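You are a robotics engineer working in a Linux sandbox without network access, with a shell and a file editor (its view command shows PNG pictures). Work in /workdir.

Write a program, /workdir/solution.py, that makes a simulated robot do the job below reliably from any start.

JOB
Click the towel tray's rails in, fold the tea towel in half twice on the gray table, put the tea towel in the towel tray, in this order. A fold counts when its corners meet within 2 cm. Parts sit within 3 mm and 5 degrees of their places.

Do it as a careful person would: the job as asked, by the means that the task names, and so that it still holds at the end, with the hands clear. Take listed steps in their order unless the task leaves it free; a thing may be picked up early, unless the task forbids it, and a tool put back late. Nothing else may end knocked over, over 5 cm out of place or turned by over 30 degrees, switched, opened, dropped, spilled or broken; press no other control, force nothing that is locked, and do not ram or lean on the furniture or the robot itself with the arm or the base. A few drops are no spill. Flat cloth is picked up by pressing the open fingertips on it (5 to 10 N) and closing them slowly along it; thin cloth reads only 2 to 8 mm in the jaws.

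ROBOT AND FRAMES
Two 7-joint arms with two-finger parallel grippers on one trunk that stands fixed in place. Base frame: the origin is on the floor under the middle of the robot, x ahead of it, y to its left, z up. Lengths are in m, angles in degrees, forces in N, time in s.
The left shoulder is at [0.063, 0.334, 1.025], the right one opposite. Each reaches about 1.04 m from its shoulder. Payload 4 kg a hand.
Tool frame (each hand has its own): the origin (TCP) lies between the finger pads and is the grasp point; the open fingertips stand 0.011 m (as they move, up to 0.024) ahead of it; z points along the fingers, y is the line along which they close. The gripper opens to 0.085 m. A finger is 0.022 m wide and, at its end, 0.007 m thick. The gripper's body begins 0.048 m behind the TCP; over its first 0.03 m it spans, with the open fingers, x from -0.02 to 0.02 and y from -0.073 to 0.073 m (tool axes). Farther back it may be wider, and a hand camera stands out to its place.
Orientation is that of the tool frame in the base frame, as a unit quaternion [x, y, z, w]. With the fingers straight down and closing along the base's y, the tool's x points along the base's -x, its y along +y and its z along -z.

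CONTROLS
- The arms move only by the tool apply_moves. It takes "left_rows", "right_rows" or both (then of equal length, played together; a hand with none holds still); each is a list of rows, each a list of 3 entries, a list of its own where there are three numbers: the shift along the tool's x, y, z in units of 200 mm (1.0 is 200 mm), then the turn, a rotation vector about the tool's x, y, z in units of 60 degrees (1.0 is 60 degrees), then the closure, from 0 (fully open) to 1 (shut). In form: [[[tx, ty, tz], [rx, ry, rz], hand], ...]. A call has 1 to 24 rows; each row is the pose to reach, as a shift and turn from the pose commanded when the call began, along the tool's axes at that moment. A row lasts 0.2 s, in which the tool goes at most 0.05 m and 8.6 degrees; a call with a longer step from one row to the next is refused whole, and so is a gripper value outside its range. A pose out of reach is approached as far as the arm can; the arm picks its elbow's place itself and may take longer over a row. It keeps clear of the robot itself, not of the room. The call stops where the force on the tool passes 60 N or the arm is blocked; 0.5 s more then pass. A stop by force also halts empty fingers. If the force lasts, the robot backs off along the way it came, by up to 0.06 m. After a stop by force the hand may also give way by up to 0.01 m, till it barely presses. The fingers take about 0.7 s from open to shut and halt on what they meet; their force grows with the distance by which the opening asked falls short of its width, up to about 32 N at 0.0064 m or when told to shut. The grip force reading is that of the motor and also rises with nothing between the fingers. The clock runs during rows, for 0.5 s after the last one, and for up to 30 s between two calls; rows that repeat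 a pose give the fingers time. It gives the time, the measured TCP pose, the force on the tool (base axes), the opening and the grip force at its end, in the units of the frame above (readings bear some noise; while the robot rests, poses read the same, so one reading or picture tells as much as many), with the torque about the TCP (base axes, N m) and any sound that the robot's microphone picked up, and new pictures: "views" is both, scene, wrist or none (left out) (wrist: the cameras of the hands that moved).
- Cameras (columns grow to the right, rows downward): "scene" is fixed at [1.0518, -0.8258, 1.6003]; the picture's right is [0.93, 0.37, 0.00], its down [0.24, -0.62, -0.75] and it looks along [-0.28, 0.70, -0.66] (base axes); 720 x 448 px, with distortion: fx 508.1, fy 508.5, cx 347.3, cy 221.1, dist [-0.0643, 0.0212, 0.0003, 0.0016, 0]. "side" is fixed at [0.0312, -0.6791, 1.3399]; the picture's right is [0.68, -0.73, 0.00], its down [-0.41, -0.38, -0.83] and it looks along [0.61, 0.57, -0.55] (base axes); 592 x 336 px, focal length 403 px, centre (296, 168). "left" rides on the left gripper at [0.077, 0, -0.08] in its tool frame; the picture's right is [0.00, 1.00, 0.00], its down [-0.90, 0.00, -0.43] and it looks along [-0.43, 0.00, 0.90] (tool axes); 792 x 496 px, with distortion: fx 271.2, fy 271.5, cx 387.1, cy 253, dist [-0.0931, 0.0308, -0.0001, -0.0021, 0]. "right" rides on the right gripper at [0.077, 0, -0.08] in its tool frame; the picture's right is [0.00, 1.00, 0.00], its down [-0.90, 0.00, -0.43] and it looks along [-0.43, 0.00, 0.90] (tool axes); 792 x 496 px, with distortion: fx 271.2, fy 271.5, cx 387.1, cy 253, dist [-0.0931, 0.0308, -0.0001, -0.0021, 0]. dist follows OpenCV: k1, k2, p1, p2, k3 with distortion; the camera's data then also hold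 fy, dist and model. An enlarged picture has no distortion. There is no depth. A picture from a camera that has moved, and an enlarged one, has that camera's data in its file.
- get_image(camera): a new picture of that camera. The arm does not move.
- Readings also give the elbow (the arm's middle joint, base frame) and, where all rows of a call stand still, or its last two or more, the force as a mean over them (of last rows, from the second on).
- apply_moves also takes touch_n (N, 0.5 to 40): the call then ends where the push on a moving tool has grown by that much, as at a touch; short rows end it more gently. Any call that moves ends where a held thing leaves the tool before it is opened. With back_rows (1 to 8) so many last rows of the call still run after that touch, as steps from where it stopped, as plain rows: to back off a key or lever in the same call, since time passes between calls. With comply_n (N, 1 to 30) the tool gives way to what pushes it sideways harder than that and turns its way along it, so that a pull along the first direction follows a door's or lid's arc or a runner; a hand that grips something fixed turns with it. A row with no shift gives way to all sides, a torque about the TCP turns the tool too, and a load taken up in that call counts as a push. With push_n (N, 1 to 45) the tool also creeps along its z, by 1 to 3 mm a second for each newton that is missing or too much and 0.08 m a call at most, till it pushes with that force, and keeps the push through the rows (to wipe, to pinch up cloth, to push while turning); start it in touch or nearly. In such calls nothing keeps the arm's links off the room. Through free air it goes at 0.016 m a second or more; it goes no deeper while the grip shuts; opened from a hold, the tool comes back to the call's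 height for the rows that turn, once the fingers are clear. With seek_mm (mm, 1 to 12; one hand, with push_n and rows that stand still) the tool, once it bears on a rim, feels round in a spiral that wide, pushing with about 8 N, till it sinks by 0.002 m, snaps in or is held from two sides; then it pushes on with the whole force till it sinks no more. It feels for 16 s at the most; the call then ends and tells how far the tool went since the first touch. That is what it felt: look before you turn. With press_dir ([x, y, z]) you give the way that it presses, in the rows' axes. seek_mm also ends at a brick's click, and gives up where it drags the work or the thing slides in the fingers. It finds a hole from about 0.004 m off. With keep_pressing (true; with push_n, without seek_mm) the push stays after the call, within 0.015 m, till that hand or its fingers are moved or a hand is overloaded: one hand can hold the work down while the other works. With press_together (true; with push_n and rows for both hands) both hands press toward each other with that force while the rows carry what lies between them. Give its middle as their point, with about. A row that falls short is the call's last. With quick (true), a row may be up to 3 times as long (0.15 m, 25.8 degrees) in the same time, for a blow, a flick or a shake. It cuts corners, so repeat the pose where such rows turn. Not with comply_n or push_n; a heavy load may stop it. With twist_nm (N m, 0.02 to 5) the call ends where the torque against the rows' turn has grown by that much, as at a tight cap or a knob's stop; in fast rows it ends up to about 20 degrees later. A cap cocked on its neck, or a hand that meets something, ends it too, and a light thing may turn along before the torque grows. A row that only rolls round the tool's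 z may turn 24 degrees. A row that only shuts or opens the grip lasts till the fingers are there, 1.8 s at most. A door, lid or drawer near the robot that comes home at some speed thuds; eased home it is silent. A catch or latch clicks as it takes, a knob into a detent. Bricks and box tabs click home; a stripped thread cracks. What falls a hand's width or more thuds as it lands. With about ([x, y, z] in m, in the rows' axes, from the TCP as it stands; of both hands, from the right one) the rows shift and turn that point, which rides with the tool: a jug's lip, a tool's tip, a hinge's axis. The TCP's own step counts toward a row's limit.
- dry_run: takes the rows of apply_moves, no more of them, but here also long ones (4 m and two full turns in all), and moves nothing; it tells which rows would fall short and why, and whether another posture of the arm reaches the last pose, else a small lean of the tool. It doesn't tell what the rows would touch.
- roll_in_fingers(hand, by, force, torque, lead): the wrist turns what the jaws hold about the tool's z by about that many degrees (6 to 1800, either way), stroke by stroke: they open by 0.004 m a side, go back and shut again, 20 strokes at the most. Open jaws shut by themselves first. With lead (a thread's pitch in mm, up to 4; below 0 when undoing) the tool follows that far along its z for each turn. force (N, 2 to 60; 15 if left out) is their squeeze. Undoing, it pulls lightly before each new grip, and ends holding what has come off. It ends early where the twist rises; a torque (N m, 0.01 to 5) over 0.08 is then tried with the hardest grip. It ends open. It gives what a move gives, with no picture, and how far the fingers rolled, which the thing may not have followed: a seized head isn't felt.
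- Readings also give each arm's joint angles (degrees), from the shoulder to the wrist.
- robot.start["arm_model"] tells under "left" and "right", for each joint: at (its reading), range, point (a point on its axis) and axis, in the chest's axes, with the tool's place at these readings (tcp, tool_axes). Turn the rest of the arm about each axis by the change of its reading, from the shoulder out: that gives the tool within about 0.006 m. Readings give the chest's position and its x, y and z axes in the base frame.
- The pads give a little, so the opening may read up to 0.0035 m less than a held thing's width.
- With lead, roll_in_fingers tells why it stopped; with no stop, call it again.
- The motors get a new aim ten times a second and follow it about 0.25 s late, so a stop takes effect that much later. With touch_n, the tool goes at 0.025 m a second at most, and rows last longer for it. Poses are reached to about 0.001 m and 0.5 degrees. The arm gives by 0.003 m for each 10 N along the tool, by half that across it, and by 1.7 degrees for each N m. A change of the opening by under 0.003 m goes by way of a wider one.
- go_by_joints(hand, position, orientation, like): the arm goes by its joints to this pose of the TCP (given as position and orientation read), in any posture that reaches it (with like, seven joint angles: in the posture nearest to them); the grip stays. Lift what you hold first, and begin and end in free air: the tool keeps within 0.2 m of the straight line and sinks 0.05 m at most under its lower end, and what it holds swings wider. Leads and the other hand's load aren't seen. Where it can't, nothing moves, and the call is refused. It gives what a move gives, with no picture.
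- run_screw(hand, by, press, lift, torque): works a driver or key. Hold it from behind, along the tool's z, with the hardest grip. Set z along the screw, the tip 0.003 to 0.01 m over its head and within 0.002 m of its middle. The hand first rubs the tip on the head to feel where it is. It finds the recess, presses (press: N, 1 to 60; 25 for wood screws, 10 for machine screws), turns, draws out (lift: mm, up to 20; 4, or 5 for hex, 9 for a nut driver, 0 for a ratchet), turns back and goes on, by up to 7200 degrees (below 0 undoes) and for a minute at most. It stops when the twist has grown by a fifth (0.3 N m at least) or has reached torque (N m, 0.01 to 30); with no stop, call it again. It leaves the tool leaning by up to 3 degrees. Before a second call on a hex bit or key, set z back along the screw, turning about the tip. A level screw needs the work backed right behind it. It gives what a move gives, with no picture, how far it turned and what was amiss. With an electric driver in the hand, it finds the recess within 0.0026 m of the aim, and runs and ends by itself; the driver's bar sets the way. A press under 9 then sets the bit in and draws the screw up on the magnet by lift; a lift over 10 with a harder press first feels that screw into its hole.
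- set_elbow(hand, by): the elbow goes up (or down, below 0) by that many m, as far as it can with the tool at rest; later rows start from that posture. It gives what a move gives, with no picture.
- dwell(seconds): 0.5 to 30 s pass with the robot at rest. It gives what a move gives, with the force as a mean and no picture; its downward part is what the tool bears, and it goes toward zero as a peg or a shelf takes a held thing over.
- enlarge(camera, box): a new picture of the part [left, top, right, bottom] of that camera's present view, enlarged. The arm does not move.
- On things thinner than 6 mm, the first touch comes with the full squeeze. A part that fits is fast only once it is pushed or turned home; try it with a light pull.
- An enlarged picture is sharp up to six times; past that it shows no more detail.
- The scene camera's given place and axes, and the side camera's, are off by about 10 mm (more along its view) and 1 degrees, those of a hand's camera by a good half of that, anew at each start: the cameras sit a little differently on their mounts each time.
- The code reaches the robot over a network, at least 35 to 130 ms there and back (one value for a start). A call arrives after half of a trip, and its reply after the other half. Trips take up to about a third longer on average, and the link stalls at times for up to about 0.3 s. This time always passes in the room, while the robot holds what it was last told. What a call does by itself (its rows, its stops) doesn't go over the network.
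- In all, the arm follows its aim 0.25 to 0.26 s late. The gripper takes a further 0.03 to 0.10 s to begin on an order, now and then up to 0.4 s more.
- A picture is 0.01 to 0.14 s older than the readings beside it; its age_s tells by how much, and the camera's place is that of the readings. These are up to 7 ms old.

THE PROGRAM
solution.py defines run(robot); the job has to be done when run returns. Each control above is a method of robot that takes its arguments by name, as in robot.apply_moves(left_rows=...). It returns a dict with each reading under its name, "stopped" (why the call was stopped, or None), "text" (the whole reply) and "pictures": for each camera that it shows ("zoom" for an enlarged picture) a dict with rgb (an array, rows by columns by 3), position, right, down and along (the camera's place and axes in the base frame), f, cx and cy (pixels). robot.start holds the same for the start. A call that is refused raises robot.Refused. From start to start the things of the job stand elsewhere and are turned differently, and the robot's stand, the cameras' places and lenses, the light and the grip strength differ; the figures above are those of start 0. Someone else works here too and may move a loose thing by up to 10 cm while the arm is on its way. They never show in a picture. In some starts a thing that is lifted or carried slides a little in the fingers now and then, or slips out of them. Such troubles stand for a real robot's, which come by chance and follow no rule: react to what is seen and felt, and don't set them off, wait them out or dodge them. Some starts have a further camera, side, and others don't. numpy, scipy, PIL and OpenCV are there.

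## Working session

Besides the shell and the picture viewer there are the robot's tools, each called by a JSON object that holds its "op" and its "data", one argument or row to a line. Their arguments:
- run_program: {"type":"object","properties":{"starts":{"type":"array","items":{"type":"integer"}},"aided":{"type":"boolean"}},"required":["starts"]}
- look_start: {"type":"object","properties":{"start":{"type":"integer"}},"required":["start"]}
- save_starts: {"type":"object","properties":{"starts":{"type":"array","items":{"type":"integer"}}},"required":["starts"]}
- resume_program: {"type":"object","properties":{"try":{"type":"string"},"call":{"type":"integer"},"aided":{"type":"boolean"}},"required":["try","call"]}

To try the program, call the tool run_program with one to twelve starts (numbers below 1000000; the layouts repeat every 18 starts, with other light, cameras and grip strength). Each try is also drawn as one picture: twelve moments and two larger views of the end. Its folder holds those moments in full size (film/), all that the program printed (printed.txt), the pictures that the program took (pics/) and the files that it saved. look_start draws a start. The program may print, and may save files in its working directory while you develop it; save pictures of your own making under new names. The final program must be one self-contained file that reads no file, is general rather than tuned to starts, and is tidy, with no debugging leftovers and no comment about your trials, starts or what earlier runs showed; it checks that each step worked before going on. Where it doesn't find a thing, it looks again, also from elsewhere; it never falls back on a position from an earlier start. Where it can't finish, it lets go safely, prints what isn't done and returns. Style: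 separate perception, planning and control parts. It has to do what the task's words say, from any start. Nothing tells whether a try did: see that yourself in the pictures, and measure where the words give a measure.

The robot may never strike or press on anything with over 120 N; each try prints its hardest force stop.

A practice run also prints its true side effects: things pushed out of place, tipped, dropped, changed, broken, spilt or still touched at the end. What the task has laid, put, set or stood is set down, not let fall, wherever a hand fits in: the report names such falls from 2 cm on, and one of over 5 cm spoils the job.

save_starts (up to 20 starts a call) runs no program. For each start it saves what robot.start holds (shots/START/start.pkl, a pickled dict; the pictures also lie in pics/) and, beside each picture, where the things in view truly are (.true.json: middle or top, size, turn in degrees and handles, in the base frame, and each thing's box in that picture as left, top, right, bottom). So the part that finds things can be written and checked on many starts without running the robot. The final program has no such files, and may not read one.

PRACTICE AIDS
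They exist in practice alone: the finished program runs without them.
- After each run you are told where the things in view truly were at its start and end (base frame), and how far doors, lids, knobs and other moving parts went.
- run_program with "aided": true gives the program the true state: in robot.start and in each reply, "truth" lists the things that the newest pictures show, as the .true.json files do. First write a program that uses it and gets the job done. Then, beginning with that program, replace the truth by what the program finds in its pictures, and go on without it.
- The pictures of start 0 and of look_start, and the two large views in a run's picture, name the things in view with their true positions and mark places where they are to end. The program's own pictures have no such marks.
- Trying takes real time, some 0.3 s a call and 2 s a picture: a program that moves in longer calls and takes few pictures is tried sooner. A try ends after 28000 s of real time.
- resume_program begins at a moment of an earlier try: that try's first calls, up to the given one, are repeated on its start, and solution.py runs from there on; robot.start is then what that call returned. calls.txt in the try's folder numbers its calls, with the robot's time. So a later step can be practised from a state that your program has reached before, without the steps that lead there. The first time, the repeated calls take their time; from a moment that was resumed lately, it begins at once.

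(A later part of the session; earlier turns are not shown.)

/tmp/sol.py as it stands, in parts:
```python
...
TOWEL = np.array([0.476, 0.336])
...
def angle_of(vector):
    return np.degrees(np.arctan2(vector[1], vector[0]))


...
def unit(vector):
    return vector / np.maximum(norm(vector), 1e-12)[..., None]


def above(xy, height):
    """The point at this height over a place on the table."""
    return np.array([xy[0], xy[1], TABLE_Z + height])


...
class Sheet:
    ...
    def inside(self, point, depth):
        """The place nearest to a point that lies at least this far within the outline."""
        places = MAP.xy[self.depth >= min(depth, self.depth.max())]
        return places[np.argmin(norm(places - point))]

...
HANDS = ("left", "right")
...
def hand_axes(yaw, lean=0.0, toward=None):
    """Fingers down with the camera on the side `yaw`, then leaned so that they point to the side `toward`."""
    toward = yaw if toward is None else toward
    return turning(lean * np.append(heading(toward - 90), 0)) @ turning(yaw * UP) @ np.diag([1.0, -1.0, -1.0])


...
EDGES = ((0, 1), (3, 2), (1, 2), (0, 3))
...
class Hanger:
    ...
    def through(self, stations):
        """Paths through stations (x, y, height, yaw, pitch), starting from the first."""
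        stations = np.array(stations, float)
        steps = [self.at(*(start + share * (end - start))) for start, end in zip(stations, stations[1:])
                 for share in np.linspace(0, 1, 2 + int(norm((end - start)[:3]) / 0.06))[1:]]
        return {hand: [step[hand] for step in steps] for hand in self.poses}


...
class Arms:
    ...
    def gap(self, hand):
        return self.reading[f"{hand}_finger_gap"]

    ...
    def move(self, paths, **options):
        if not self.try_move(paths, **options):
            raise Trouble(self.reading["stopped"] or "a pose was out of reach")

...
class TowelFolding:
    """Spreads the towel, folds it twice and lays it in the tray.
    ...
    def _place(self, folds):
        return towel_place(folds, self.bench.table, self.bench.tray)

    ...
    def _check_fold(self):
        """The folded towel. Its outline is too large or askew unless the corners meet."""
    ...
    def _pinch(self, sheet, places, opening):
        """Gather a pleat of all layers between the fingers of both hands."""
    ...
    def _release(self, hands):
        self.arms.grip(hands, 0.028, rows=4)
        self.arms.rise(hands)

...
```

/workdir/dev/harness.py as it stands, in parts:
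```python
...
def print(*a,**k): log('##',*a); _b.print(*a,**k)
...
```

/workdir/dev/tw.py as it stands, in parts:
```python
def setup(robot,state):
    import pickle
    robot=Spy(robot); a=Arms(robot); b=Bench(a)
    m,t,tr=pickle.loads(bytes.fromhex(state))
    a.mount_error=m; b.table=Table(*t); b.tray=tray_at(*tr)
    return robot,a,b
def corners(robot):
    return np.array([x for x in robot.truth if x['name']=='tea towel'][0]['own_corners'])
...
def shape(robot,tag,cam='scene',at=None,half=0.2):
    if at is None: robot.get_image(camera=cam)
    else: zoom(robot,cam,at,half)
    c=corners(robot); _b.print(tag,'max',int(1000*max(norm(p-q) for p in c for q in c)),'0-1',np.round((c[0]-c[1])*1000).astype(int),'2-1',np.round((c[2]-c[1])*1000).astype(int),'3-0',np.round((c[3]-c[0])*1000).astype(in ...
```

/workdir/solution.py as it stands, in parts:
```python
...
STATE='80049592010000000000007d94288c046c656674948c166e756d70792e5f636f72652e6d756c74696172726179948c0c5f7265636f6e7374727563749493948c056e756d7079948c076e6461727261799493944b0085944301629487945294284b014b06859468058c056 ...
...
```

View /workdir/v/m.png

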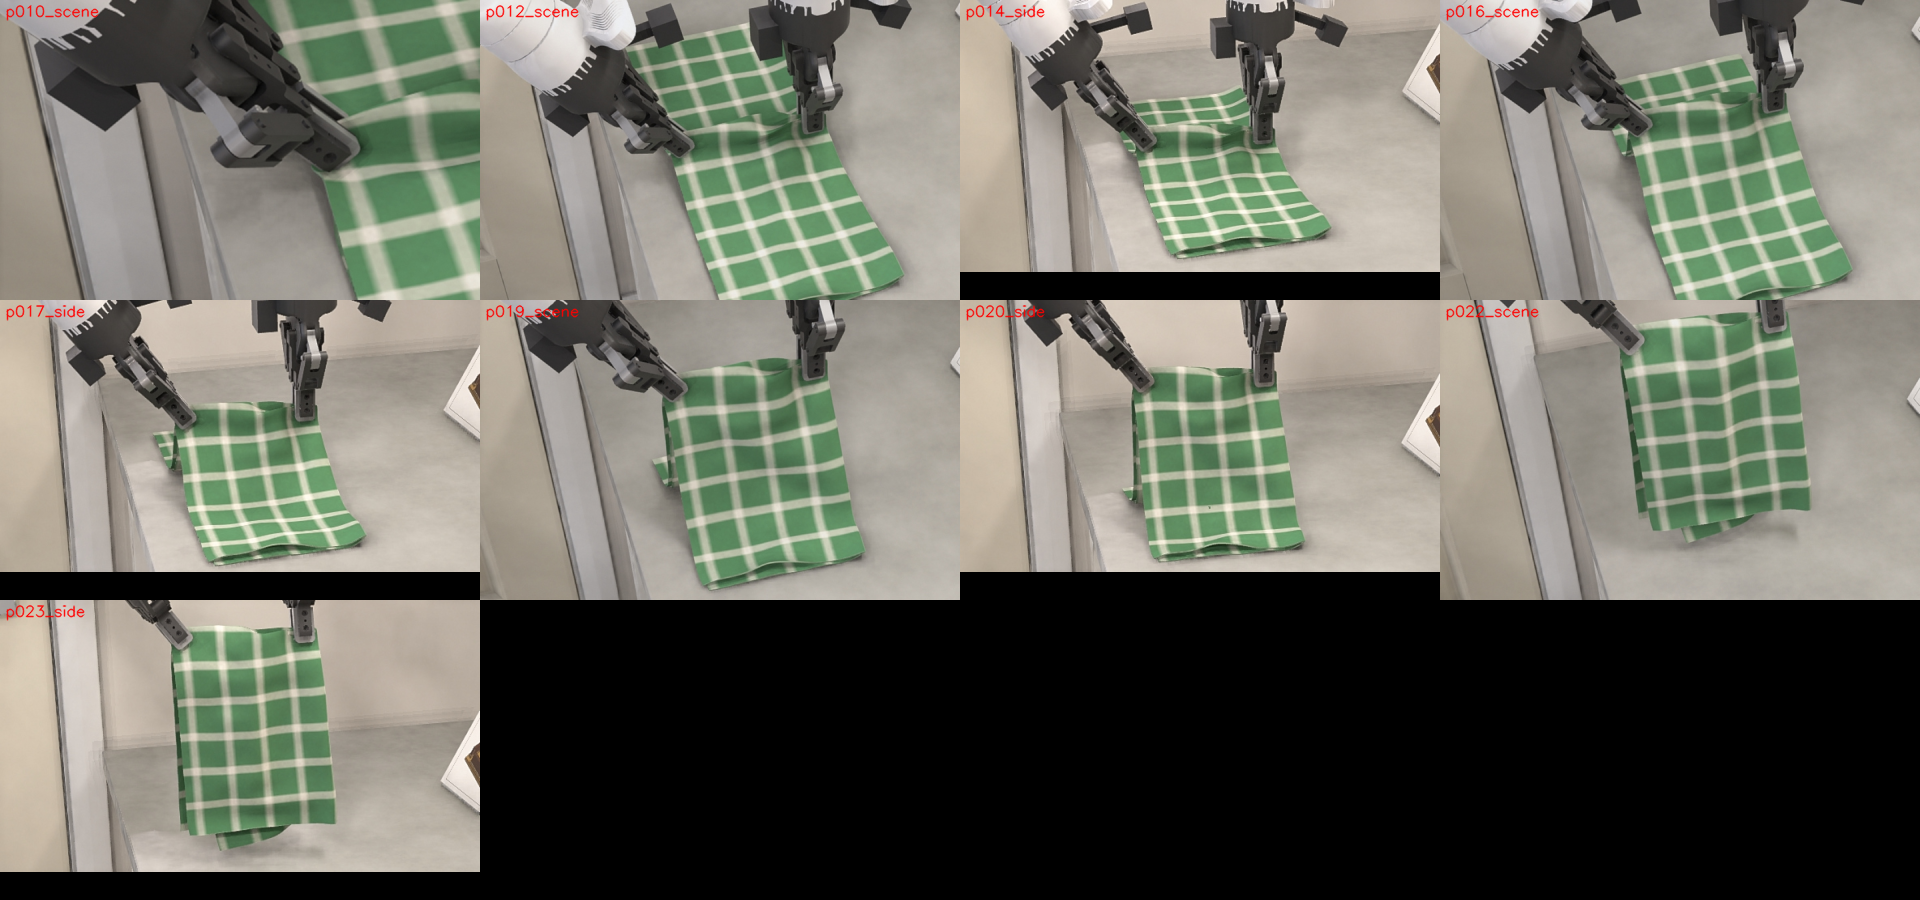

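```bash
cd /workdir && cat > dev/t_f2.py <<'E'
def fold2(robot,inset=0.025,lean=38,op=0.06,bias=(0,0),far_in=0.014,pitch=0,then=None):
    robot,arms,bench=setup(robot,STATE); t=TowelFolding(bench); t.folds=1
    sheet=t._check_fold()
    near, far = (sheet.inside(sheet.corners[list(pair)].mean(axis=0), 0.002) for pair in EDGES[:2])
    near=near+[0,bias[0]]; far=far+[0,bias[1]]
    line = unit(far - near)
    hanger = t._pinch(sheet, {"left": (far - far_in * line, hand_axes(angle_of(line))),"right": (near + inset * line, hand_axes(angle_of(line), lean))}, op)
    _b.print('pinch gaps',[arms.gap(h) for h in HANDS])
    drop=TOWEL[0]/2-0.015; x,y=t._place(2)+[0.165,0]; hang=(x, y, drop + 0.015, 90, 0); t.folds=2
    arms.move(hanger.through([(*hanger.middle[:2], 0.002, hanger.yaw, 0),(*hanger.middle[:2], drop + 0.025, hanger.yaw, 0), hang]), step=0.022, rest=3)
    shape(robot,'hang',at=above((x,y),0.13))
    arms.move(hanger.through([hang, (x - 0.075, y, drop - 0.022, 90, 0),(x - drop - 0.05, y, 0.008, 90, pitch)]), step=0.015)
    t._release(HANDS)
    shape(robot,'laid',at=above(t._place(2),0.0),half=0.15)
    if then: then(robot,t)
E
(cat dev/t_f2.py; echo "def run(robot): fold2(robot)") | ./mkt 038_start7
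```

```text
(no output)
```

{"op": "resume_program", "data": {
  "try": "038_start7",
  "call": 323,
  "aided": true
}}

```text
start 7: the program ran to its end; ended at 690 s after 16 calls; force stops 0; side effects: none; picture: runs/040_start7/film.png
truly, at the start (base frame, m): long rail middle [0.692, 0.395, 0.757], turned -78.0 degrees; long rail middle [0.662, 0.258, 0.757], turned -89.0 degrees; short rail middle [0.65, 0.322, 0.757], turned -174.0 degrees; short rail middle [0.76, -0.23, 0.757], turned 174.0 degrees; tea towel middle [0.745, 0.052, 0.76], its own corners [[0.643, 0.146, 0.741], [0.667, -0.015, 0.741], [0.865, -0.029, 0.741], [0.807, 0.194, 0.741]], 25% lying open; gray table top [0.845, -0.075, 0.74], turned -90.0 degrees; towel tray top [0.71, -0.45, 0.749], turned -90.0 degrees; door lever middle [0.339, 0.522, 1.021], turned to -0.0 degrees (shut 0.0, open 40.0); towel tray middle [0.71, -0.45, 0.747], turned -90.0 degrees
truly, at the end (base frame, m): long rail middle [0.709, -0.323, 0.766], turned -90.0 degrees; long rail middle [0.709, -0.573, 0.766], turned -90.0 degrees; short rail middle [0.859, -0.447, 0.766], turned -90.0 degrees; short rail middle [0.559, -0.448, 0.766], turned 90.0 degrees; tea towel middle [0.648, 0.112, 0.744], its own corners [[0.749, 0.029, 0.741], [0.767, 0.033, 0.745], [0.772, 0.036, 0.743], [0.756, 0.037, 0.742]], 26% lying open; gray table top [0.845, -0.075, 0.74], turned -90.0 degrees; towel tray top [0.709, -0.448, 0.749], turned -90.0 degrees
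truly, parts that move: door lever turns from 0 (shut) to 40 (open) degrees: -0 at the start, -0 to -0 on the way, -0 at the end
pinch gaps [0.0083, 0.008]
hang max 34 0-1 [-30   6 -15] 2-1 [-11  14 -15] 3-0 [4 8 3] gaps [0.0081, 0.003]
laid max 24 0-1 [-18  -4  -4] 2-1 [ 5  3 -2] 3-0 [7 8 1] gaps [0.0281, 0.0285]
```

```bash
cd /workdir && wc -l src/*.py && cat src/00_head.py src/10_geom.py src/20_view.py
```

```text
   16 src/00_head.py
   73 src/10_geom.py
  130 src/20_view.py
  278 src/22_parts.py
   93 src/24_towel.py
  266 src/40_plan.py
  149 src/42_plan_towel.py
  132 src/60_ctl.py
  166 src/70_bench.py
  280 src/72_rails.py
  153 src/74_towel.py
   12 src/90_run.py
 1748 total
"""Assemble the towel tray, fold the tea towel twice and lay it in the tray.

The file has four parts: perception (pictures to poses), planning (poses to grasps and paths),
control (paths to robot calls) and the job itself, which checks each step before the next.
Lengths are in metres, angles in degrees and forces in newtons, in the robot's base frame.
"""
import itertools
from contextlib import suppress
from dataclasses import dataclass, replace

import cv2
import numpy as np
from scipy import ndimage
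from scipy.optimize import least_squares
from scipy.spatial.transform import Rotation

# Dimensions of the things.
TABLE_Z = 0.74
RAIL_THICKNESS, RAIL_HEIGHT = 0.012, 0.034
SHORT, LONG = 0.20, 0.28
TRAY_HALF = np.array([0.16, 0.135])
TRAY_FLOOR, TRAY_RIM = 0.009, 0.015
SLOT_INSET, SLOT_WALL = 0.009, 0.0036
TOWEL = np.array([0.476, 0.336])
STRIPE = 0.011

UP = np.array([0.0, 0.0, 1.0])


def heading(angle):
    """The level unit vector that points at this angle."""
    return np.array([np.cos(np.radians(angle)), np.sin(np.radians(angle))])


def angle_of(vector):
    return np.degrees(np.arctan2(vector[1], vector[0]))


def wrap(angle, period=360.0):
    return (angle + period / 2) % period - period / 2


def norm(vector):
    return np.linalg.norm(vector, axis=-1)


def unit(vector):
    return vector / np.maximum(norm(vector), 1e-12)[..., None]


def above(xy, height):
    """The point at this height over a place on the table."""
    return np.array([xy[0], xy[1], TABLE_Z + height])


@dataclass(frozen=True)
class Box:
    """A box: its middle and heading, half sizes, heights over the table, and how steeply it climbs ahead."""
    xy: np.ndarray
    yaw: float
    half: np.ndarray
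    foot: float
    top: float
    slope: float = 0.0

    @property
    def axes(self):
        return np.array([heading(self.yaw), heading(self.yaw + 90)])

    @property
    def length(self):
        return 2 * self.half[0]

    @property
    def centre(self):
        return above(self.xy, (self.foot + self.top) / 2)

    def at(self, along, across=0.0):
        return self.xy + np.array([along, across]) @ self.axes

    def distance(self, points):
        """Signed level distance from points to the footprint."""
        excess = np.abs((np.asarray(points)[..., :2] - self.xy) @ self.axes.T) - self.half
        return norm(np.maximum(excess, 0)) + np.minimum(excess.max(axis=-1), 0)

    def shifted(self, step):
        return replace(self, xy=self.xy + step[:2], yaw=self.yaw + step[2])


# ---------------------------------------------------------------------------------------------
# Perception
# ---------------------------------------------------------------------------------------------

class View:
    """A picture with its camera, and the colour classes of its pixels."""

    def __init__(self, picture, finger_gap=None, mount_error=np.zeros(6)):
        self.given_origin = np.array(picture["position"], float)
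        self.given_axes = np.array([picture["right"], picture["down"], picture["along"]], float)
        self.matrix = np.array([[picture["f"], 0, picture["cx"]],
                                [0, picture.get("fy", picture["f"]), picture["cy"]], [0, 0, 1]], float)
        self.distortion = np.array(picture.get("dist", np.zeros(5)), float)
        self.correct(mount_error)
        self.colour = self._balanced(np.asarray(picture["rgb"], np.float32))
        smooth = cv2.GaussianBlur(self.colour, (0, 0), 0.8)
        self.hue, self.saturation, self.value = cv2.split(cv2.cvtColor(smooth, cv2.COLOR_RGB2HSV))
        self.clear = np.ones(self.hue.shape, bool) if finger_gap is None else ~self._fingers(finger_gap)

    def correct(self, mount_error):
        """Apply the camera's shift and turn on its mount, both in the camera's own axes."""
        self.origin = self.given_origin + mount_error[:3] @ self.given_axes
        self.axes = Rotation.from_rotvec(mount_error[3:], degrees=True).as_matrix().T @ self.given_axes

    def _balanced(self, rgb):
        """Scale the colours so that the gray table reads (1, 1, 1)."""
        x, y = np.meshgrid(np.linspace(0.52, 0.92, 40), np.linspace(-0.5, 0.45, 95))
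        pixels, seen = self.project(np.stack([x, y, np.full_like(x, TABLE_Z)], -1), rgb.shape)
        samples = rgb[pixels[seen][:, 1].astype(int), pixels[seen][:, 0].astype(int)]
        samples = samples[(samples.min(axis=1) > 0.72 * samples.max(axis=1)) & (samples.max(axis=1) > 85)]
        if len(samples) < 30:
            samples = rgb.reshape(-1, 3)
        level = samples.mean(axis=1, keepdims=True) + 1
        return rgb / (np.median(samples / level, axis=0) * np.median(level)).astype(np.float32)

    def _fingers(self, gap):
        """The pixels that the hand's own fingers may cover."""
        v, u = np.indices(self.hue.shape)
        x = np.abs(u - self.matrix[0, 2]) / self.matrix[0, 0]
        y = (v - self.matrix[1, 2]) / self.matrix[1, 1]
        return y > np.where(x < 5 * gap - 0.14, 0.55, 0.09 + 0.58 * np.maximum(x - 5 * gap - 0.13, 0))

    @property
    def dark_wood(self):
        hue = wrap(self.hue)
        return (hue > -10) & (hue < 28.5) & (self.saturation > np.interp(hue, [16, 28], [0.12, 0.18]))

    @property
    def light_wood(self):
        return (self.hue >= 28.5) & (self.hue < 62) & (self.saturation > 0.2)

    @property
    def greenness(self):
        """About 1 on the towel's green, and 0 on gray, white and wood."""
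        red, green, blue = cv2.split(cv2.GaussianBlur(self.colour, (0, 0), 0.7))
        return np.clip((green - red) / (green + 0.1) / 0.3, 0, 1) * (green > blue - 0.02)

    def project(self, points, shape=None):
        """Pixels of these points, and which of them lie within the picture."""
        rows, columns = (shape or self.colour.shape)[:2]
        local = (points - self.origin) @ self.axes.T
        depth = np.maximum(local[..., 2], 1e-3)
        x, y = local[..., 0] / depth, local[..., 1] / depth
        r2 = x * x + y * y
        k1, k2, p1, p2, k3 = self.distortion
        gain = 1 + r2 * (k1 + r2 * (k2 + r2 * k3))
        u = self.matrix[0, 0] * (x * gain + 2 * p1 * x * y + p2 * (r2 + 2 * x * x)) + self.matrix[0, 2]
        v = self.matrix[1, 1] * (y * gain + 2 * p2 * x * y + p1 * (r2 + 2 * y * y)) + self.matrix[1, 2]
        seen = (local[..., 2] > 0.01) & (u >= 1) & (u <= columns - 2) & (v >= 1) & (v <= rows - 2)
        return np.clip(np.stack([u, v], -1), -1e4, 1e4).astype(np.float32), seen

    def sight_lines(self, pixels):
        """Directions through these pixels, in the camera's axes."""
        flat = cv2.undistortPointsIter(np.asarray(pixels, float).reshape(-1, 1, 2), self.matrix,
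                                       self.distortion, None, None, (3, 40, 1e-6)).reshape(-1, 2)
        return np.column_stack([flat, np.ones(len(flat))])

    def meet(self, lines, height):
        """Where sight lines cross the level at this height over the table."""
        rays = lines @ self.axes
        reach = (TABLE_Z + height - self.origin[2]) / np.minimum(rays[:, 2], -1e-3)
        return self.origin[:2] + rays[:, :2] * reach[:, None]

    def sample(self, image, points):
        """The image's values at these points, and where they can be trusted."""
        pixels, seen = self.project(points)
        seen &= cv2.remap(self.clear.astype(np.uint8), pixels, None, cv2.INTER_NEAREST) > 0
        return cv2.remap(image.astype(np.float32), pixels, None, cv2.INTER_LINEAR), seen

    def covered(self, boxes, margin):
        """The pixels that these boxes cover when grown by a margin."""
        mask = np.zeros(self.hue.shape, np.uint8)
        for box in boxes:
            cuts = np.linspace(-1, 1, 9) * (box.half[0] + margin)
            for ends in zip(cuts, cuts[1:]):
                pixels, seen = self.project(np.array([above(box.at(along, side * (box.half[1] + margin)), height)
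                                                      for along in ends for side in (-1, 1)
                                                      for height in (box.foot, box.top)]))
                if seen.any():
                    cv2.fillConvexPoly(mask, np.round(cv2.convexHull(pixels)).astype(np.int32), 1)
        return mask > 0

    def outline(self, mask):
        """Sight lines along the border between a wooden thing and the bare table, finer than a pixel."""
        contours, _ = cv2.findContours(mask.astype(np.uint8), cv2.RETR_LIST, cv2.CHAIN_APPROX_NONE)
        contours = [contour[:, 0] for contour in contours if len(contour) > 60]
        if not contours:
            return np.zeros((0, 3))
        pixels = np.concatenate(contours)[:30000]
        rise_v, rise_u = np.gradient(cv2.GaussianBlur(mask.astype(np.float32), (0, 0), 1.5))
        outward = -unit(np.column_stack([rise[pixels[:, 1], pixels[:, 0]] for rise in (rise_u, rise_v)]))
        steps = np.arange(-3.5, 4.6, 0.25)
        probes = (pixels[:, None] + outward[:, None] * steps[:, None]).astype(np.float32)
        warmth = cv2.remap(cv2.GaussianBlur(self.colour[..., 0] - self.colour[..., 2], (0, 0), 0.6),
                           probes, None, cv2.INTER_LINEAR)
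        clear = cv2.remap(self.clear.astype(np.uint8), probes, None, cv2.INTER_NEAREST).all(axis=1)
        inside, outside = warmth[:, :4].mean(axis=1), warmth[:, -4:].mean(axis=1)
        good = clear & (np.abs(outside) < 0.06) & (inside - outside > 0.08)
        if not good.any():
            return np.zeros((0, 3))
        share = (warmth[good] - outside[good, None]) / (inside - outside)[good, None]
        offset = steps[0] - 0.125 + 0.25 * np.clip((share - 0.2) / 0.4, 0, 1).sum(axis=1)
        return self.sight_lines(pixels[good] + outward[good] * offset[:, None])

    def misses(self, lines, boxes):
        """By how much each sight line passes by the nearest of these boxes (below zero: through it)."""
        return np.min([box.distance(self.meet(lines, height)) for box in boxes
                       for height in np.linspace(box.foot, box.top, 2 + int((box.top - box.foot) / 0.004))], axis=0)
```

```bash
cd /workdir && cat src/24_towel.py src/42_plan_towel.py
```

```text
def closed(cells, radius):
    """The cells with all gaps narrower than twice the radius filled."""
    return ndimage.distance_transform_edt(ndimage.distance_transform_edt(~cells) < radius / MAP.cell) >= radius / MAP.cell


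def green_cells(view, height):
    """The map cells that show the towel's green checks, and all that the view shows."""
    green, seen = view.sample(view.greenness, MAP.level(height))
    return ndimage.binary_opening((green > 0.55) & seen), seen


def towel_cells(view, height):
    """The map cells that the towel covers, its pale stripes included."""
    level = MAP.level(height)
    checks, seen = green_cells(view, height)
    if not checks.any():
        return checks
    away = ndimage.distance_transform_edt(~checks) * MAP.cell
    plain = seen & ~ndimage.binary_dilation(view.sample(view.light_wood | view.dark_wood, level)[0] > 0.5, iterations=2)
    red, green, blue = cv2.split(view.sample(cv2.GaussianBlur(view.colour, (0, 0), 0.7), level)[0])
    bare = (plain & (away > 1.3 * STRIPE) & (green > 0.5)).astype(float)

    def excess(values):
        return values - ndimage.gaussian_filter(values * bare, 4) / (ndimage.gaussian_filter(bare, 4) + 1e-6)

    paleness = excess((2 * green - red - blue) / (green + 0.1)) / 0.12 + np.clip(excess(green) - 0.1, 0, 1) / 0.2
    cells = closed(checks | ndimage.binary_opening(plain & (away < 1.25 * STRIPE) & (paleness > 0.55)), STRIPE)
    return ndimage.binary_fill_holes(largest_patch(cells))


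def polygon_area(points):
    x, y = np.moveaxis(np.asarray(points), -1, 0)
    return (x * np.roll(y, -1, -1) - y * np.roll(x, -1, -1)).sum(axis=-1) / 2


class Sheet:
    """The towel as seen from above. Its corners run anticlockwise: near left, near right, far right, far left."""

    def __init__(self, cells, checks):
        self.cells, self.checks = cells, checks
        self.area = cells.sum() * MAP.cell ** 2
        self.middle = MAP.xy[cells].mean(axis=0)
        self.depth = ndimage.distance_transform_edt(cells) * MAP.cell
        contours, _ = cv2.findContours(cells.astype(np.uint8), cv2.RETR_EXTERNAL, cv2.CHAIN_APPROX_NONE)
        outline = MAP.corner + MAP.cell * max(contours, key=len)[:, 0, ::-1]
        self.outline = outline if polygon_area(outline) > 0 else outline[::-1]
        corners = np.array([self._sharpened(index) for index in self._widest_four()])
        self.corners = max((np.roll(corners, turn, 0) for turn in range(4)),
                           key=lambda c: (c[0] - c[1] + c[3] - c[2])[1] + (c[2] - c[1] + c[3] - c[0])[0])

    def _widest_four(self):
        """The four points of the outline that span the most area."""
        hull = np.sort(cv2.convexHull((self.outline * 1000).astype(np.float32), returnPoints=False).ravel())
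        fours = np.array(list(itertools.combinations(hull[::1 + len(hull) // 50], 4)))
        return fours[np.argmax(polygon_area(self.outline[fours]))]

    def _sharpened(self, index):
        """Where the edges on either side of a blunt corner meet, if they are straight."""
        lines = []
        for side in (-1, 1):
            edge = self.outline.take(index + side * np.arange(6, 30), axis=0, mode="wrap")
            normal = np.linalg.svd(edge - edge.mean(axis=0))[2][1]
            normal *= np.sign(normal @ (edge.mean(axis=0) - self.middle))
            lines.append([*normal, normal @ edge.mean(axis=0) + MAP.cell / 2])
        meeting = np.linalg.lstsq(np.array(lines)[:, :2], np.array(lines)[:, 2], rcond=None)[0]
        return meeting if norm(meeting - self.outline[index]) < 0.012 else self.outline[index]

    def span(self, first, second):
        return norm(self.corners[first] - self.corners[second])

    def raggedness(self):
        """How far the outline strays from the straight sides between the corners."""
        sides = (self.corners * 1000).astype(np.float32)
        return max(abs(cv2.pointPolygonTest(sides, tuple(point * 1000), True)) for point in self.outline) / 1000

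    def inside(self, point, depth):
        """The place nearest to a point that lies at least this far within the outline."""
        places = MAP.xy[self.depth >= min(depth, self.depth.max())]
        return places[np.argmin(norm(places - point))]

    def matches(self, view):
        """Whether a close view shows the checks where they were."""
        checks, seen = green_cells(view, 0.002)
        near = seen & (norm(MAP.xy - view.origin[:2]) < 0.12) & ndimage.maximum_filter(self.cells | checks, 9)
        log('match',near.sum(),np.mean((checks == self.checks)[near]))
        return near.any() and np.mean((checks == self.checks)[near]) > 0.78


def find_towel(view, height=0.002):
    cells = towel_cells(view, height)
    return Sheet(cells, green_cells(view, height)[0]) if cells.sum() * MAP.cell ** 2 > 0.008 else None


def touching(xy, height, axes, opening=0.0):
    """The pose that has the lowest edge of the fingertips at this height over a place."""
    edge = -np.clip(8 * axes[2, 0], -1, 1) * FINGER_HALF_WIDTH
    return Pose(above(xy, height) - axes @ [edge, 0, TIP - 0.013 * (opening / FULL_OPENING) ** 2.3], axes)


def overhead_pose(hand, xy, height):
    """A pose whose camera sees the table all round a place, with the fingers out of the way."""
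    for shortfall in np.arange(0, 0.4, 0.01):
        pose = camera_over(xy - [shortfall, 0], height, hand_axes(0, 4 + np.degrees(shortfall / height)))
        if within_reach(hand, pose, 0.015):
            break
    return pose


def rectangle(middle, size):
    """Corners of a rectangle with its first side along y, in the order of a sheet's."""
    return middle + np.array([[-1, 1], [-1, -1], [1, -1], [1, 1]]) * size[::-1] / 2


def towel_place(folds, table, tray):
    """Where the towel is to lie after so many folds: by the front edge, between the arms and clear of the tray."""
    ahead, left = ((0.035 + TOWEL[1] / 2, 0.03), (0.128, 0.08), (0.17, 0.12))[folds]
    return np.array([table.front + ahead, max(left, tray.xy[1] + TRAY_HALF[1] + 0.055 + TOWEL[0] / 2)])


EDGES = ((0, 1), (3, 2), (1, 2), (0, 3))
DIAGONALS = ((0, 2), (1, 3))


def slack(sheet, goal):
    """By how much each edge and diagonal of the sheet is shorter than that of the goal."""
    return {pair: norm(goal[pair[0]] - goal[pair[1]]) - sheet.span(*pair) for pair in EDGES + DIAGONALS}


def lies_flat(sheet, size, tolerance):
    """Whether the sheet is a smooth rectangle of this size."""
    short = slack(sheet, rectangle(sheet.middle, size))
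    return (max(abs(short[pair]) for pair in EDGES) < tolerance and sheet.raggedness() < tolerance + 0.003
            and abs(short[DIAGONALS[0]] - short[DIAGONALS[1]]) < 2.5 * tolerance)


class Spreading:
    """Chooses the pairs of strokes, each (start, end), that smooth the towel out onto a goal."""

    def __init__(self, goal):
        self.goal = goal
        self.pulled, self.stretched, self.swept = [], set(), []

    def done(self, sheet):
        tolerance = np.interp(len(self.pulled), [12, 24], [0.008, 0.014])
        return lies_flat(sheet, TOWEL, tolerance) and norm(sheet.corners - self.goal).max() < 0.03

    def next_strokes(self, sheet):
        """The strokes for the two hands, and how far they go in a row. Pairs just pulled wait for the others."""
        short, off = slack(sheet, self.goal), norm(sheet.corners - self.goal)
        need = {pair: short[pair] * (1 if pair in EDGES else 0.4) + 0.15 * off[list(pair)].sum() + 0.003 for pair in short}
        shortest = max(EDGES, key=short.get)
        if shortest in self.stretched and short[shortest] > 0.014:
            return self._sweep(sheet, shortest), 0.035
        for age, pair in enumerate(reversed(self.pulled[-3:])):
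            need[pair] = need.get(pair, 0) * 0.25 * (age + 1)
        return self._pull(sheet, max(short, key=need.get)), 0.012

    def _pull(self, sheet, pair):
        """Draw two corners apart, a little beyond their goals."""
        goal, strokes = self.goal, []
        nearly_open = sheet.area > 0.85 * TOWEL.prod()
        self.pulled.append(pair)
        if nearly_open:
            self.stretched.add(pair)
        for corner, other in (pair, pair[::-1]):
            start = sheet.inside(sheet.corners[corner], 0.016 if sheet.area > 0.4 * TOWEL.prod() else 0.012)
            inward = unit(unit(goal[corner - 1] - goal[corner]) + unit(goal[corner - 3] - goal[corner]))
            end = goal[corner] + inward * norm(start - sheet.corners[corner]) + 0.004 * unit(goal[corner] - goal[other])
            strokes.append((start, end))
        return strokes

    def _sweep(self, sheet, shortest):
        """An edge that stays short has an end tucked under. Drawing the cloth briskly away from that end unrolls it."""
        sides = [pair for pair in EDGES if len({*pair, *shortest}) == 3]
        pair = min(sides, key=lambda pair: (self.swept.count(pair), -norm((sheet.corners - self.goal)[list(pair)]).max()))
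        self.swept.append(pair)
        self.pulled += [None] * 3
        self.stretched.clear()
        first, second = sheet.corners[list(pair)]
        inward = sheet.middle - (first + second) / 2
        starts = [corner + 0.05 * unit(other - corner) + 0.1 * unit(inward) for corner, other in ((first, second), (second, first))]
        return [(start, start + 0.8 * inward) for start in starts]


def stroke_attitudes(hand, stroke, table):
    """The attitudes, each with its lean, in which this hand can draw its fingertips along a stroke."""
    outward = angle_of(np.mean(stroke, axis=0) - SHOULDER[hand][:2])
    for turn, lean in itertools.product((0, -25, 25), range(4, 53, 6)):
        axes = hand_axes(outward + turn, lean)
        if all(usable(hand, touching(xy, height, axes), table, spare=0.008) for xy in stroke for height in (0, 0.08)):
            yield lean + 0.2 * abs(turn), axes


def share_strokes(strokes, table):
    """Give each hand one of two strokes, as (start, end, axes), so that the arms keep clear of each other."""
    plans = []
    for order in (strokes, strokes[::-1]):
        options = [list(stroke_attitudes(hand, stroke, table)) for hand, stroke in zip(HANDS, order)]
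        for (left_lean, left), (right_lean, right) in itertools.product(*options):
            plans.append((left_lean + right_lean + 1.2 * abs(left_lean - right_lean),
                          {"left": (*order[0], left), "right": (*order[1], right)}))
    for _, plan in sorted(plans, key=lambda entry: entry[0]):
        if all(clearance({hand: touching(start + share * (end - start), 0, axes)
                          for hand, (start, end, axes) in plan.items()}) > 0.03 for share in (0, 0.5, 1)):
            return plan
    return None


class Hanger:
    """Hands that hold the towel's top edge and move as one body."""

    def __init__(self, poses, middle, yaw):
        self.poses, self.middle, self.yaw = poses, middle, yaw

    def at(self, x, y, height, yaw, pitch):
        """The poses with the held edge here, and the fingers tipped forward by `pitch` or as far as reach demands."""
        for angle in np.arange(pitch, pitch + 60, 2):
            turn = turning(-angle * np.append(heading(yaw), 0)) @ turning((yaw - self.yaw) * UP)
            poses = {hand: Pose(above((x, y), height) + turn @ (pose.position - self.middle), turn @ pose.axes)
                     for hand, pose in self.poses.items()}
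            if all(within_reach(hand, pose, 0.012) for hand, pose in poses.items()):
                break
        return poses

    def through(self, stations):
        """Paths through stations (x, y, height, yaw, pitch), starting from the first."""
        stations = np.array(stations, float)
        steps = [self.at(*(start + share * (end - start))) for start, end in zip(stations, stations[1:])
                 for share in np.linspace(0, 1, 2 + int(norm((end - start)[:3]) / 0.06))[1:]]
        return {hand: [step[hand] for step in steps] for hand in self.poses}


def way_into_tray(start, tray):
    """Stations that lift the folded towel from the table's edge, and those that lay it in the tray from the back."""
    x, y = start[:2]
    yaw = 90 + tray.yaw
    laying = [(*tray.at(along, -0.018), height, yaw, pitch) for along, height, pitch in (
        (0.19, 0.245, 25), (0.13, 0.238, 22), (0.06, 0.19, 20), (-0.03, 0.09, 15), (-0.092, 0.032, 10))]
    return [start, (x + 0.1, y, 0.13, 90, 30), (x + 0.24, y, 0.27, 90, 15), (*tray.at(0.1, 0.2), 0.31, yaw, 20),
            (*laying[0][:2], 0.31, yaw, 20), laying[0]], laying
```

```bash
cd /workdir && cat src/74_towel.py src/90_run.py
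```

```text
class TowelFolding:
    """Spreads the towel, folds it twice and lays it in the tray.

    A fold is made by lifting the towel along the fold's line, so that its halves hang together,
    and laying it down again. The corners are never gripped, so they stay flat.
    """

    ATTEMPTS = 6
    STROKES = 26
    SIZES = (TOWEL, TOWEL * [1, 0.5], TOWEL[::-1] / 2)
    OVERHANG = 0.032
    LAYER_GAP = 0.0012

    def __init__(self, bench):
        self.bench, self.arms = bench, bench.arms
        self.folds = 0

    def run(self):
        for _ in range(self.ATTEMPTS):
            try:
                if self.folds == 0:
                    self._fold_lengthwise(self._spread())
                if self.folds == 1:
                    self._fold_across(self._check_fold())
                self._put_in_tray(self._check_fold())
                return
            except Trouble as trouble:
                print(f"Towel: {trouble}; looking again.")
                self._let_go()
        raise Trouble("the towel is not in the tray" if self.folds == 2 else "the towel is not folded twice")

    def _place(self, folds):
        return towel_place(folds, self.bench.table, self.bench.tray)

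    def _let_go(self):
        """Lower what the hands still hold onto the table, and take them away."""
        arms = self.arms
        holding = [hand for hand in HANDS if arms.opening[hand] == 0 and arms.gap(hand) > self.LAYER_GAP / 2]
        with suppress(Trouble):
            if holding:
                arms.try_move({hand: [arms.aim[hand].raised(min(0, TABLE_Z + 0.05 - arms.aim[hand].position[2]))]
                               for hand in holding}, step=0.02, touch_n=5)
        self.bench.clear_hands()

    def _look(self, hand, xy, height, level=0.002):
        self.bench.travel({hand: overhead_pose(hand, xy, height), other_hand(hand): parking_pose(other_hand(hand))},
                          opening=FULL_OPENING, rest=3)
        sheet = find_towel(self.arms.look(hand), level)
        if sheet is None:
            self.folds = 0
            raise Trouble("the towel was not found")
        log('sheet',self.folds,sheet.corners.round(3).tolist(),np.array([sheet.span(*p) for p in EDGES+DIAGONALS]).round(3),'rag %.3f'%sheet.raggedness())
        return sheet

    def _spread(self):
        spreading = Spreading(rectangle(self._place(0), TOWEL))
        for _ in range(self.STROKES):
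            sheet = self._look("left", self._place(0) + [0.01, 0], 0.43)
            if spreading.done(sheet):
                return sheet
            strokes, step = spreading.next_strokes(sheet)
            plan = share_strokes(strokes, self.bench.table)
            log('pull',spreading.pulled[-1] or ('sweep',spreading.swept[-1]),bool(plan))
            if plan:
                self.bench.drag(plan, step)
        raise Trouble("the towel would not lie flat")

    def _check_fold(self):
        """The folded towel. Its outline is too large or askew unless the corners meet."""
        xy = self._place(self.folds)
        for _ in range(2):
            sheet = self._look("left", xy + [0.02, 0], 0.33)
            if norm(sheet.middle - xy) < 0.04:
                break
            xy = sheet.middle
        if not lies_flat(sheet, self.SIZES[self.folds], 0.02):
            self.folds = 0
            raise Trouble("the corners of a fold do not meet")
        return sheet

    def _pinch(self, sheet, places, opening):
        """Gather a pleat of all layers between the fingers of both hands."""
        arms = self.arms
        self.bench.come_down(places, opening)
        if not all(sheet.matches(arms.look(hand)) for hand in places):
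            raise Trouble("the towel has moved")
        widths = [*[opening] * 5, *np.linspace(opening, 0, 10), 0, 0]
        arms.press_along({hand: [(arms.aim[hand], width) for width in widths] for hand in places}, 6)
        self._check_hold(HANDS, self.LAYER_GAP * (1 + 1.5 * self.folds))
        left, right = (places[hand][0] for hand in HANDS)
        ease = 0.0015 * np.append(unit(left - right), 0)
        poses = {"left": arms.pose("left").moved(-ease), "right": arms.pose("right").moved(ease)}
        return Hanger(poses, above((left + right) / 2, 0.002), angle_of(left - right))

    def _check_hold(self, hands, least_gap=LAYER_GAP / 2):
        if min(self.arms.gap(hand) for hand in hands) < least_gap:
            raise Trouble("the fingers have no hold of the towel")

    def _lay_down(self, hanger, drop, tail, direction):
        """Lift the towel, carry it to `tail` and lay it out along x, so gently that its lower edge trails."""
        arms, (x, y) = self.arms, tail
        hang = (x, y, drop + 0.015, 90, 0)
        self.folds += 1
        arms.move(hanger.through([(*hanger.middle[:2], 0.002, hanger.yaw, 0),
                                  (*hanger.middle[:2], drop + 0.025, hanger.yaw, 0), hang]), step=0.022, rest=3)
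        self._check_hold(HANDS)
        arms.move(hanger.through([hang, (x + 0.075 * direction, y, drop - 0.022, 90, 0),
                                  (x + (drop + 0.05) * direction, y, 0.008, 90, 0)]), step=0.015)
        self._release(HANDS)

    def _release(self, hands):
        self.arms.grip(hands, 0.028, rows=4)
        self.arms.rise(hands)

    def _fold_lengthwise(self, sheet):
        left, right = (sheet.corners[[0, 3]].mean(axis=0), sheet.corners[[1, 2]].mean(axis=0))
        line = unit(left - right)
        hanger = self._pinch(sheet, {"left": (left - 0.014 * line, hand_axes(angle_of(-line))),
                                     "right": (right + 0.014 * line, hand_axes(angle_of(line)))}, 0.045)
        self._lay_down(hanger, TOWEL[1] / 2 - 0.013, self._place(1) - [0.128, 0], 1)

    def _fold_across(self, sheet):
        near, far = (sheet.inside(sheet.corners[list(pair)].mean(axis=0), 0.002) for pair in EDGES[:2])
        line = unit(far - near)
        hanger = self._pinch(sheet, {"left": (far - 0.014 * line, hand_axes(angle_of(line))),
                                     "right": (near + 0.005 * line, hand_axes(angle_of(line), 36))}, 0.06)
        self._lay_down(hanger, TOWEL[0] / 2 - 0.015, self._place(2) + [0.165, 0], -1)

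    def _put_in_tray(self, sheet):
        """Draw the folded edge out over the table's edge, take all layers there, and lay the towel in."""
        arms, bench = self.arms, self.bench
        edge = sheet.corners[:2].mean(axis=0)
        goal = np.array([bench.table.front - self.OVERHANG + 0.06, 0.05])
        bench.park("left")
        bench.drag({"right": (edge + 0.06 * unit(sheet.middle - edge), goal, hand_axes(0, 10))}, opening=0.06)
        bench.locate_tray()
        sheet = self._look("right", goal + [0.075, 0], 0.3)
        x, y = bench.table.front - 0.018, sheet.corners[:2, 1].mean() - 0.024
        hanger = Hanger({"right": Pose(above((x, y), 0.013), hand_axes(90))}, above((x, y), 0), 90)
        over, before, around = (x + 0.04, y, 0.12, 90, 15), (x - 0.023, y, 0.006, 90, 62), (x, y, 0.006, 90, 62)
        bench.travel(hanger.at(*over), opening=0.05)
        arms.place("right", *hanger.through([over, (x - 0.028, y, 0.05, 90, 55), before])["right"])
        arms.try_move(hanger.through([before, around]), step=0.01, touch_n=5)
        arms.grip(["right"], 0.0, rows=6)
        self._check_hold(["right"], 2 * self.LAYER_GAP)
        lifting, laying = way_into_tray(around, bench.tray)
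        arms.move(hanger.through(lifting), step=0.025, rest=2)
        self._check_hold(["right"])
        arms.move(hanger.through(laying), step=0.015)
        self._release(["right"])
        sheet = self._look("right", bench.tray.xy, 0.33, TRAY_FLOOR + 0.003)


def run(robot):
    bench = Bench(Arms(robot))
    left_to_do = "the rails are not all clicked in, and the towel is neither folded nor in the tray"
    try:
        bench.prepare()
        TrayAssembly(bench).run()
        left_to_do = "the rails are in, but the towel does not lie folded twice in the tray"
        TowelFolding(bench).run()
        print("Done: the rails are clicked in and the towel lies in the tray, folded twice.")
    except Trouble as trouble:
        print(f"Not done: {left_to_do} ({trouble}).")
    bench.clear_hands()
```

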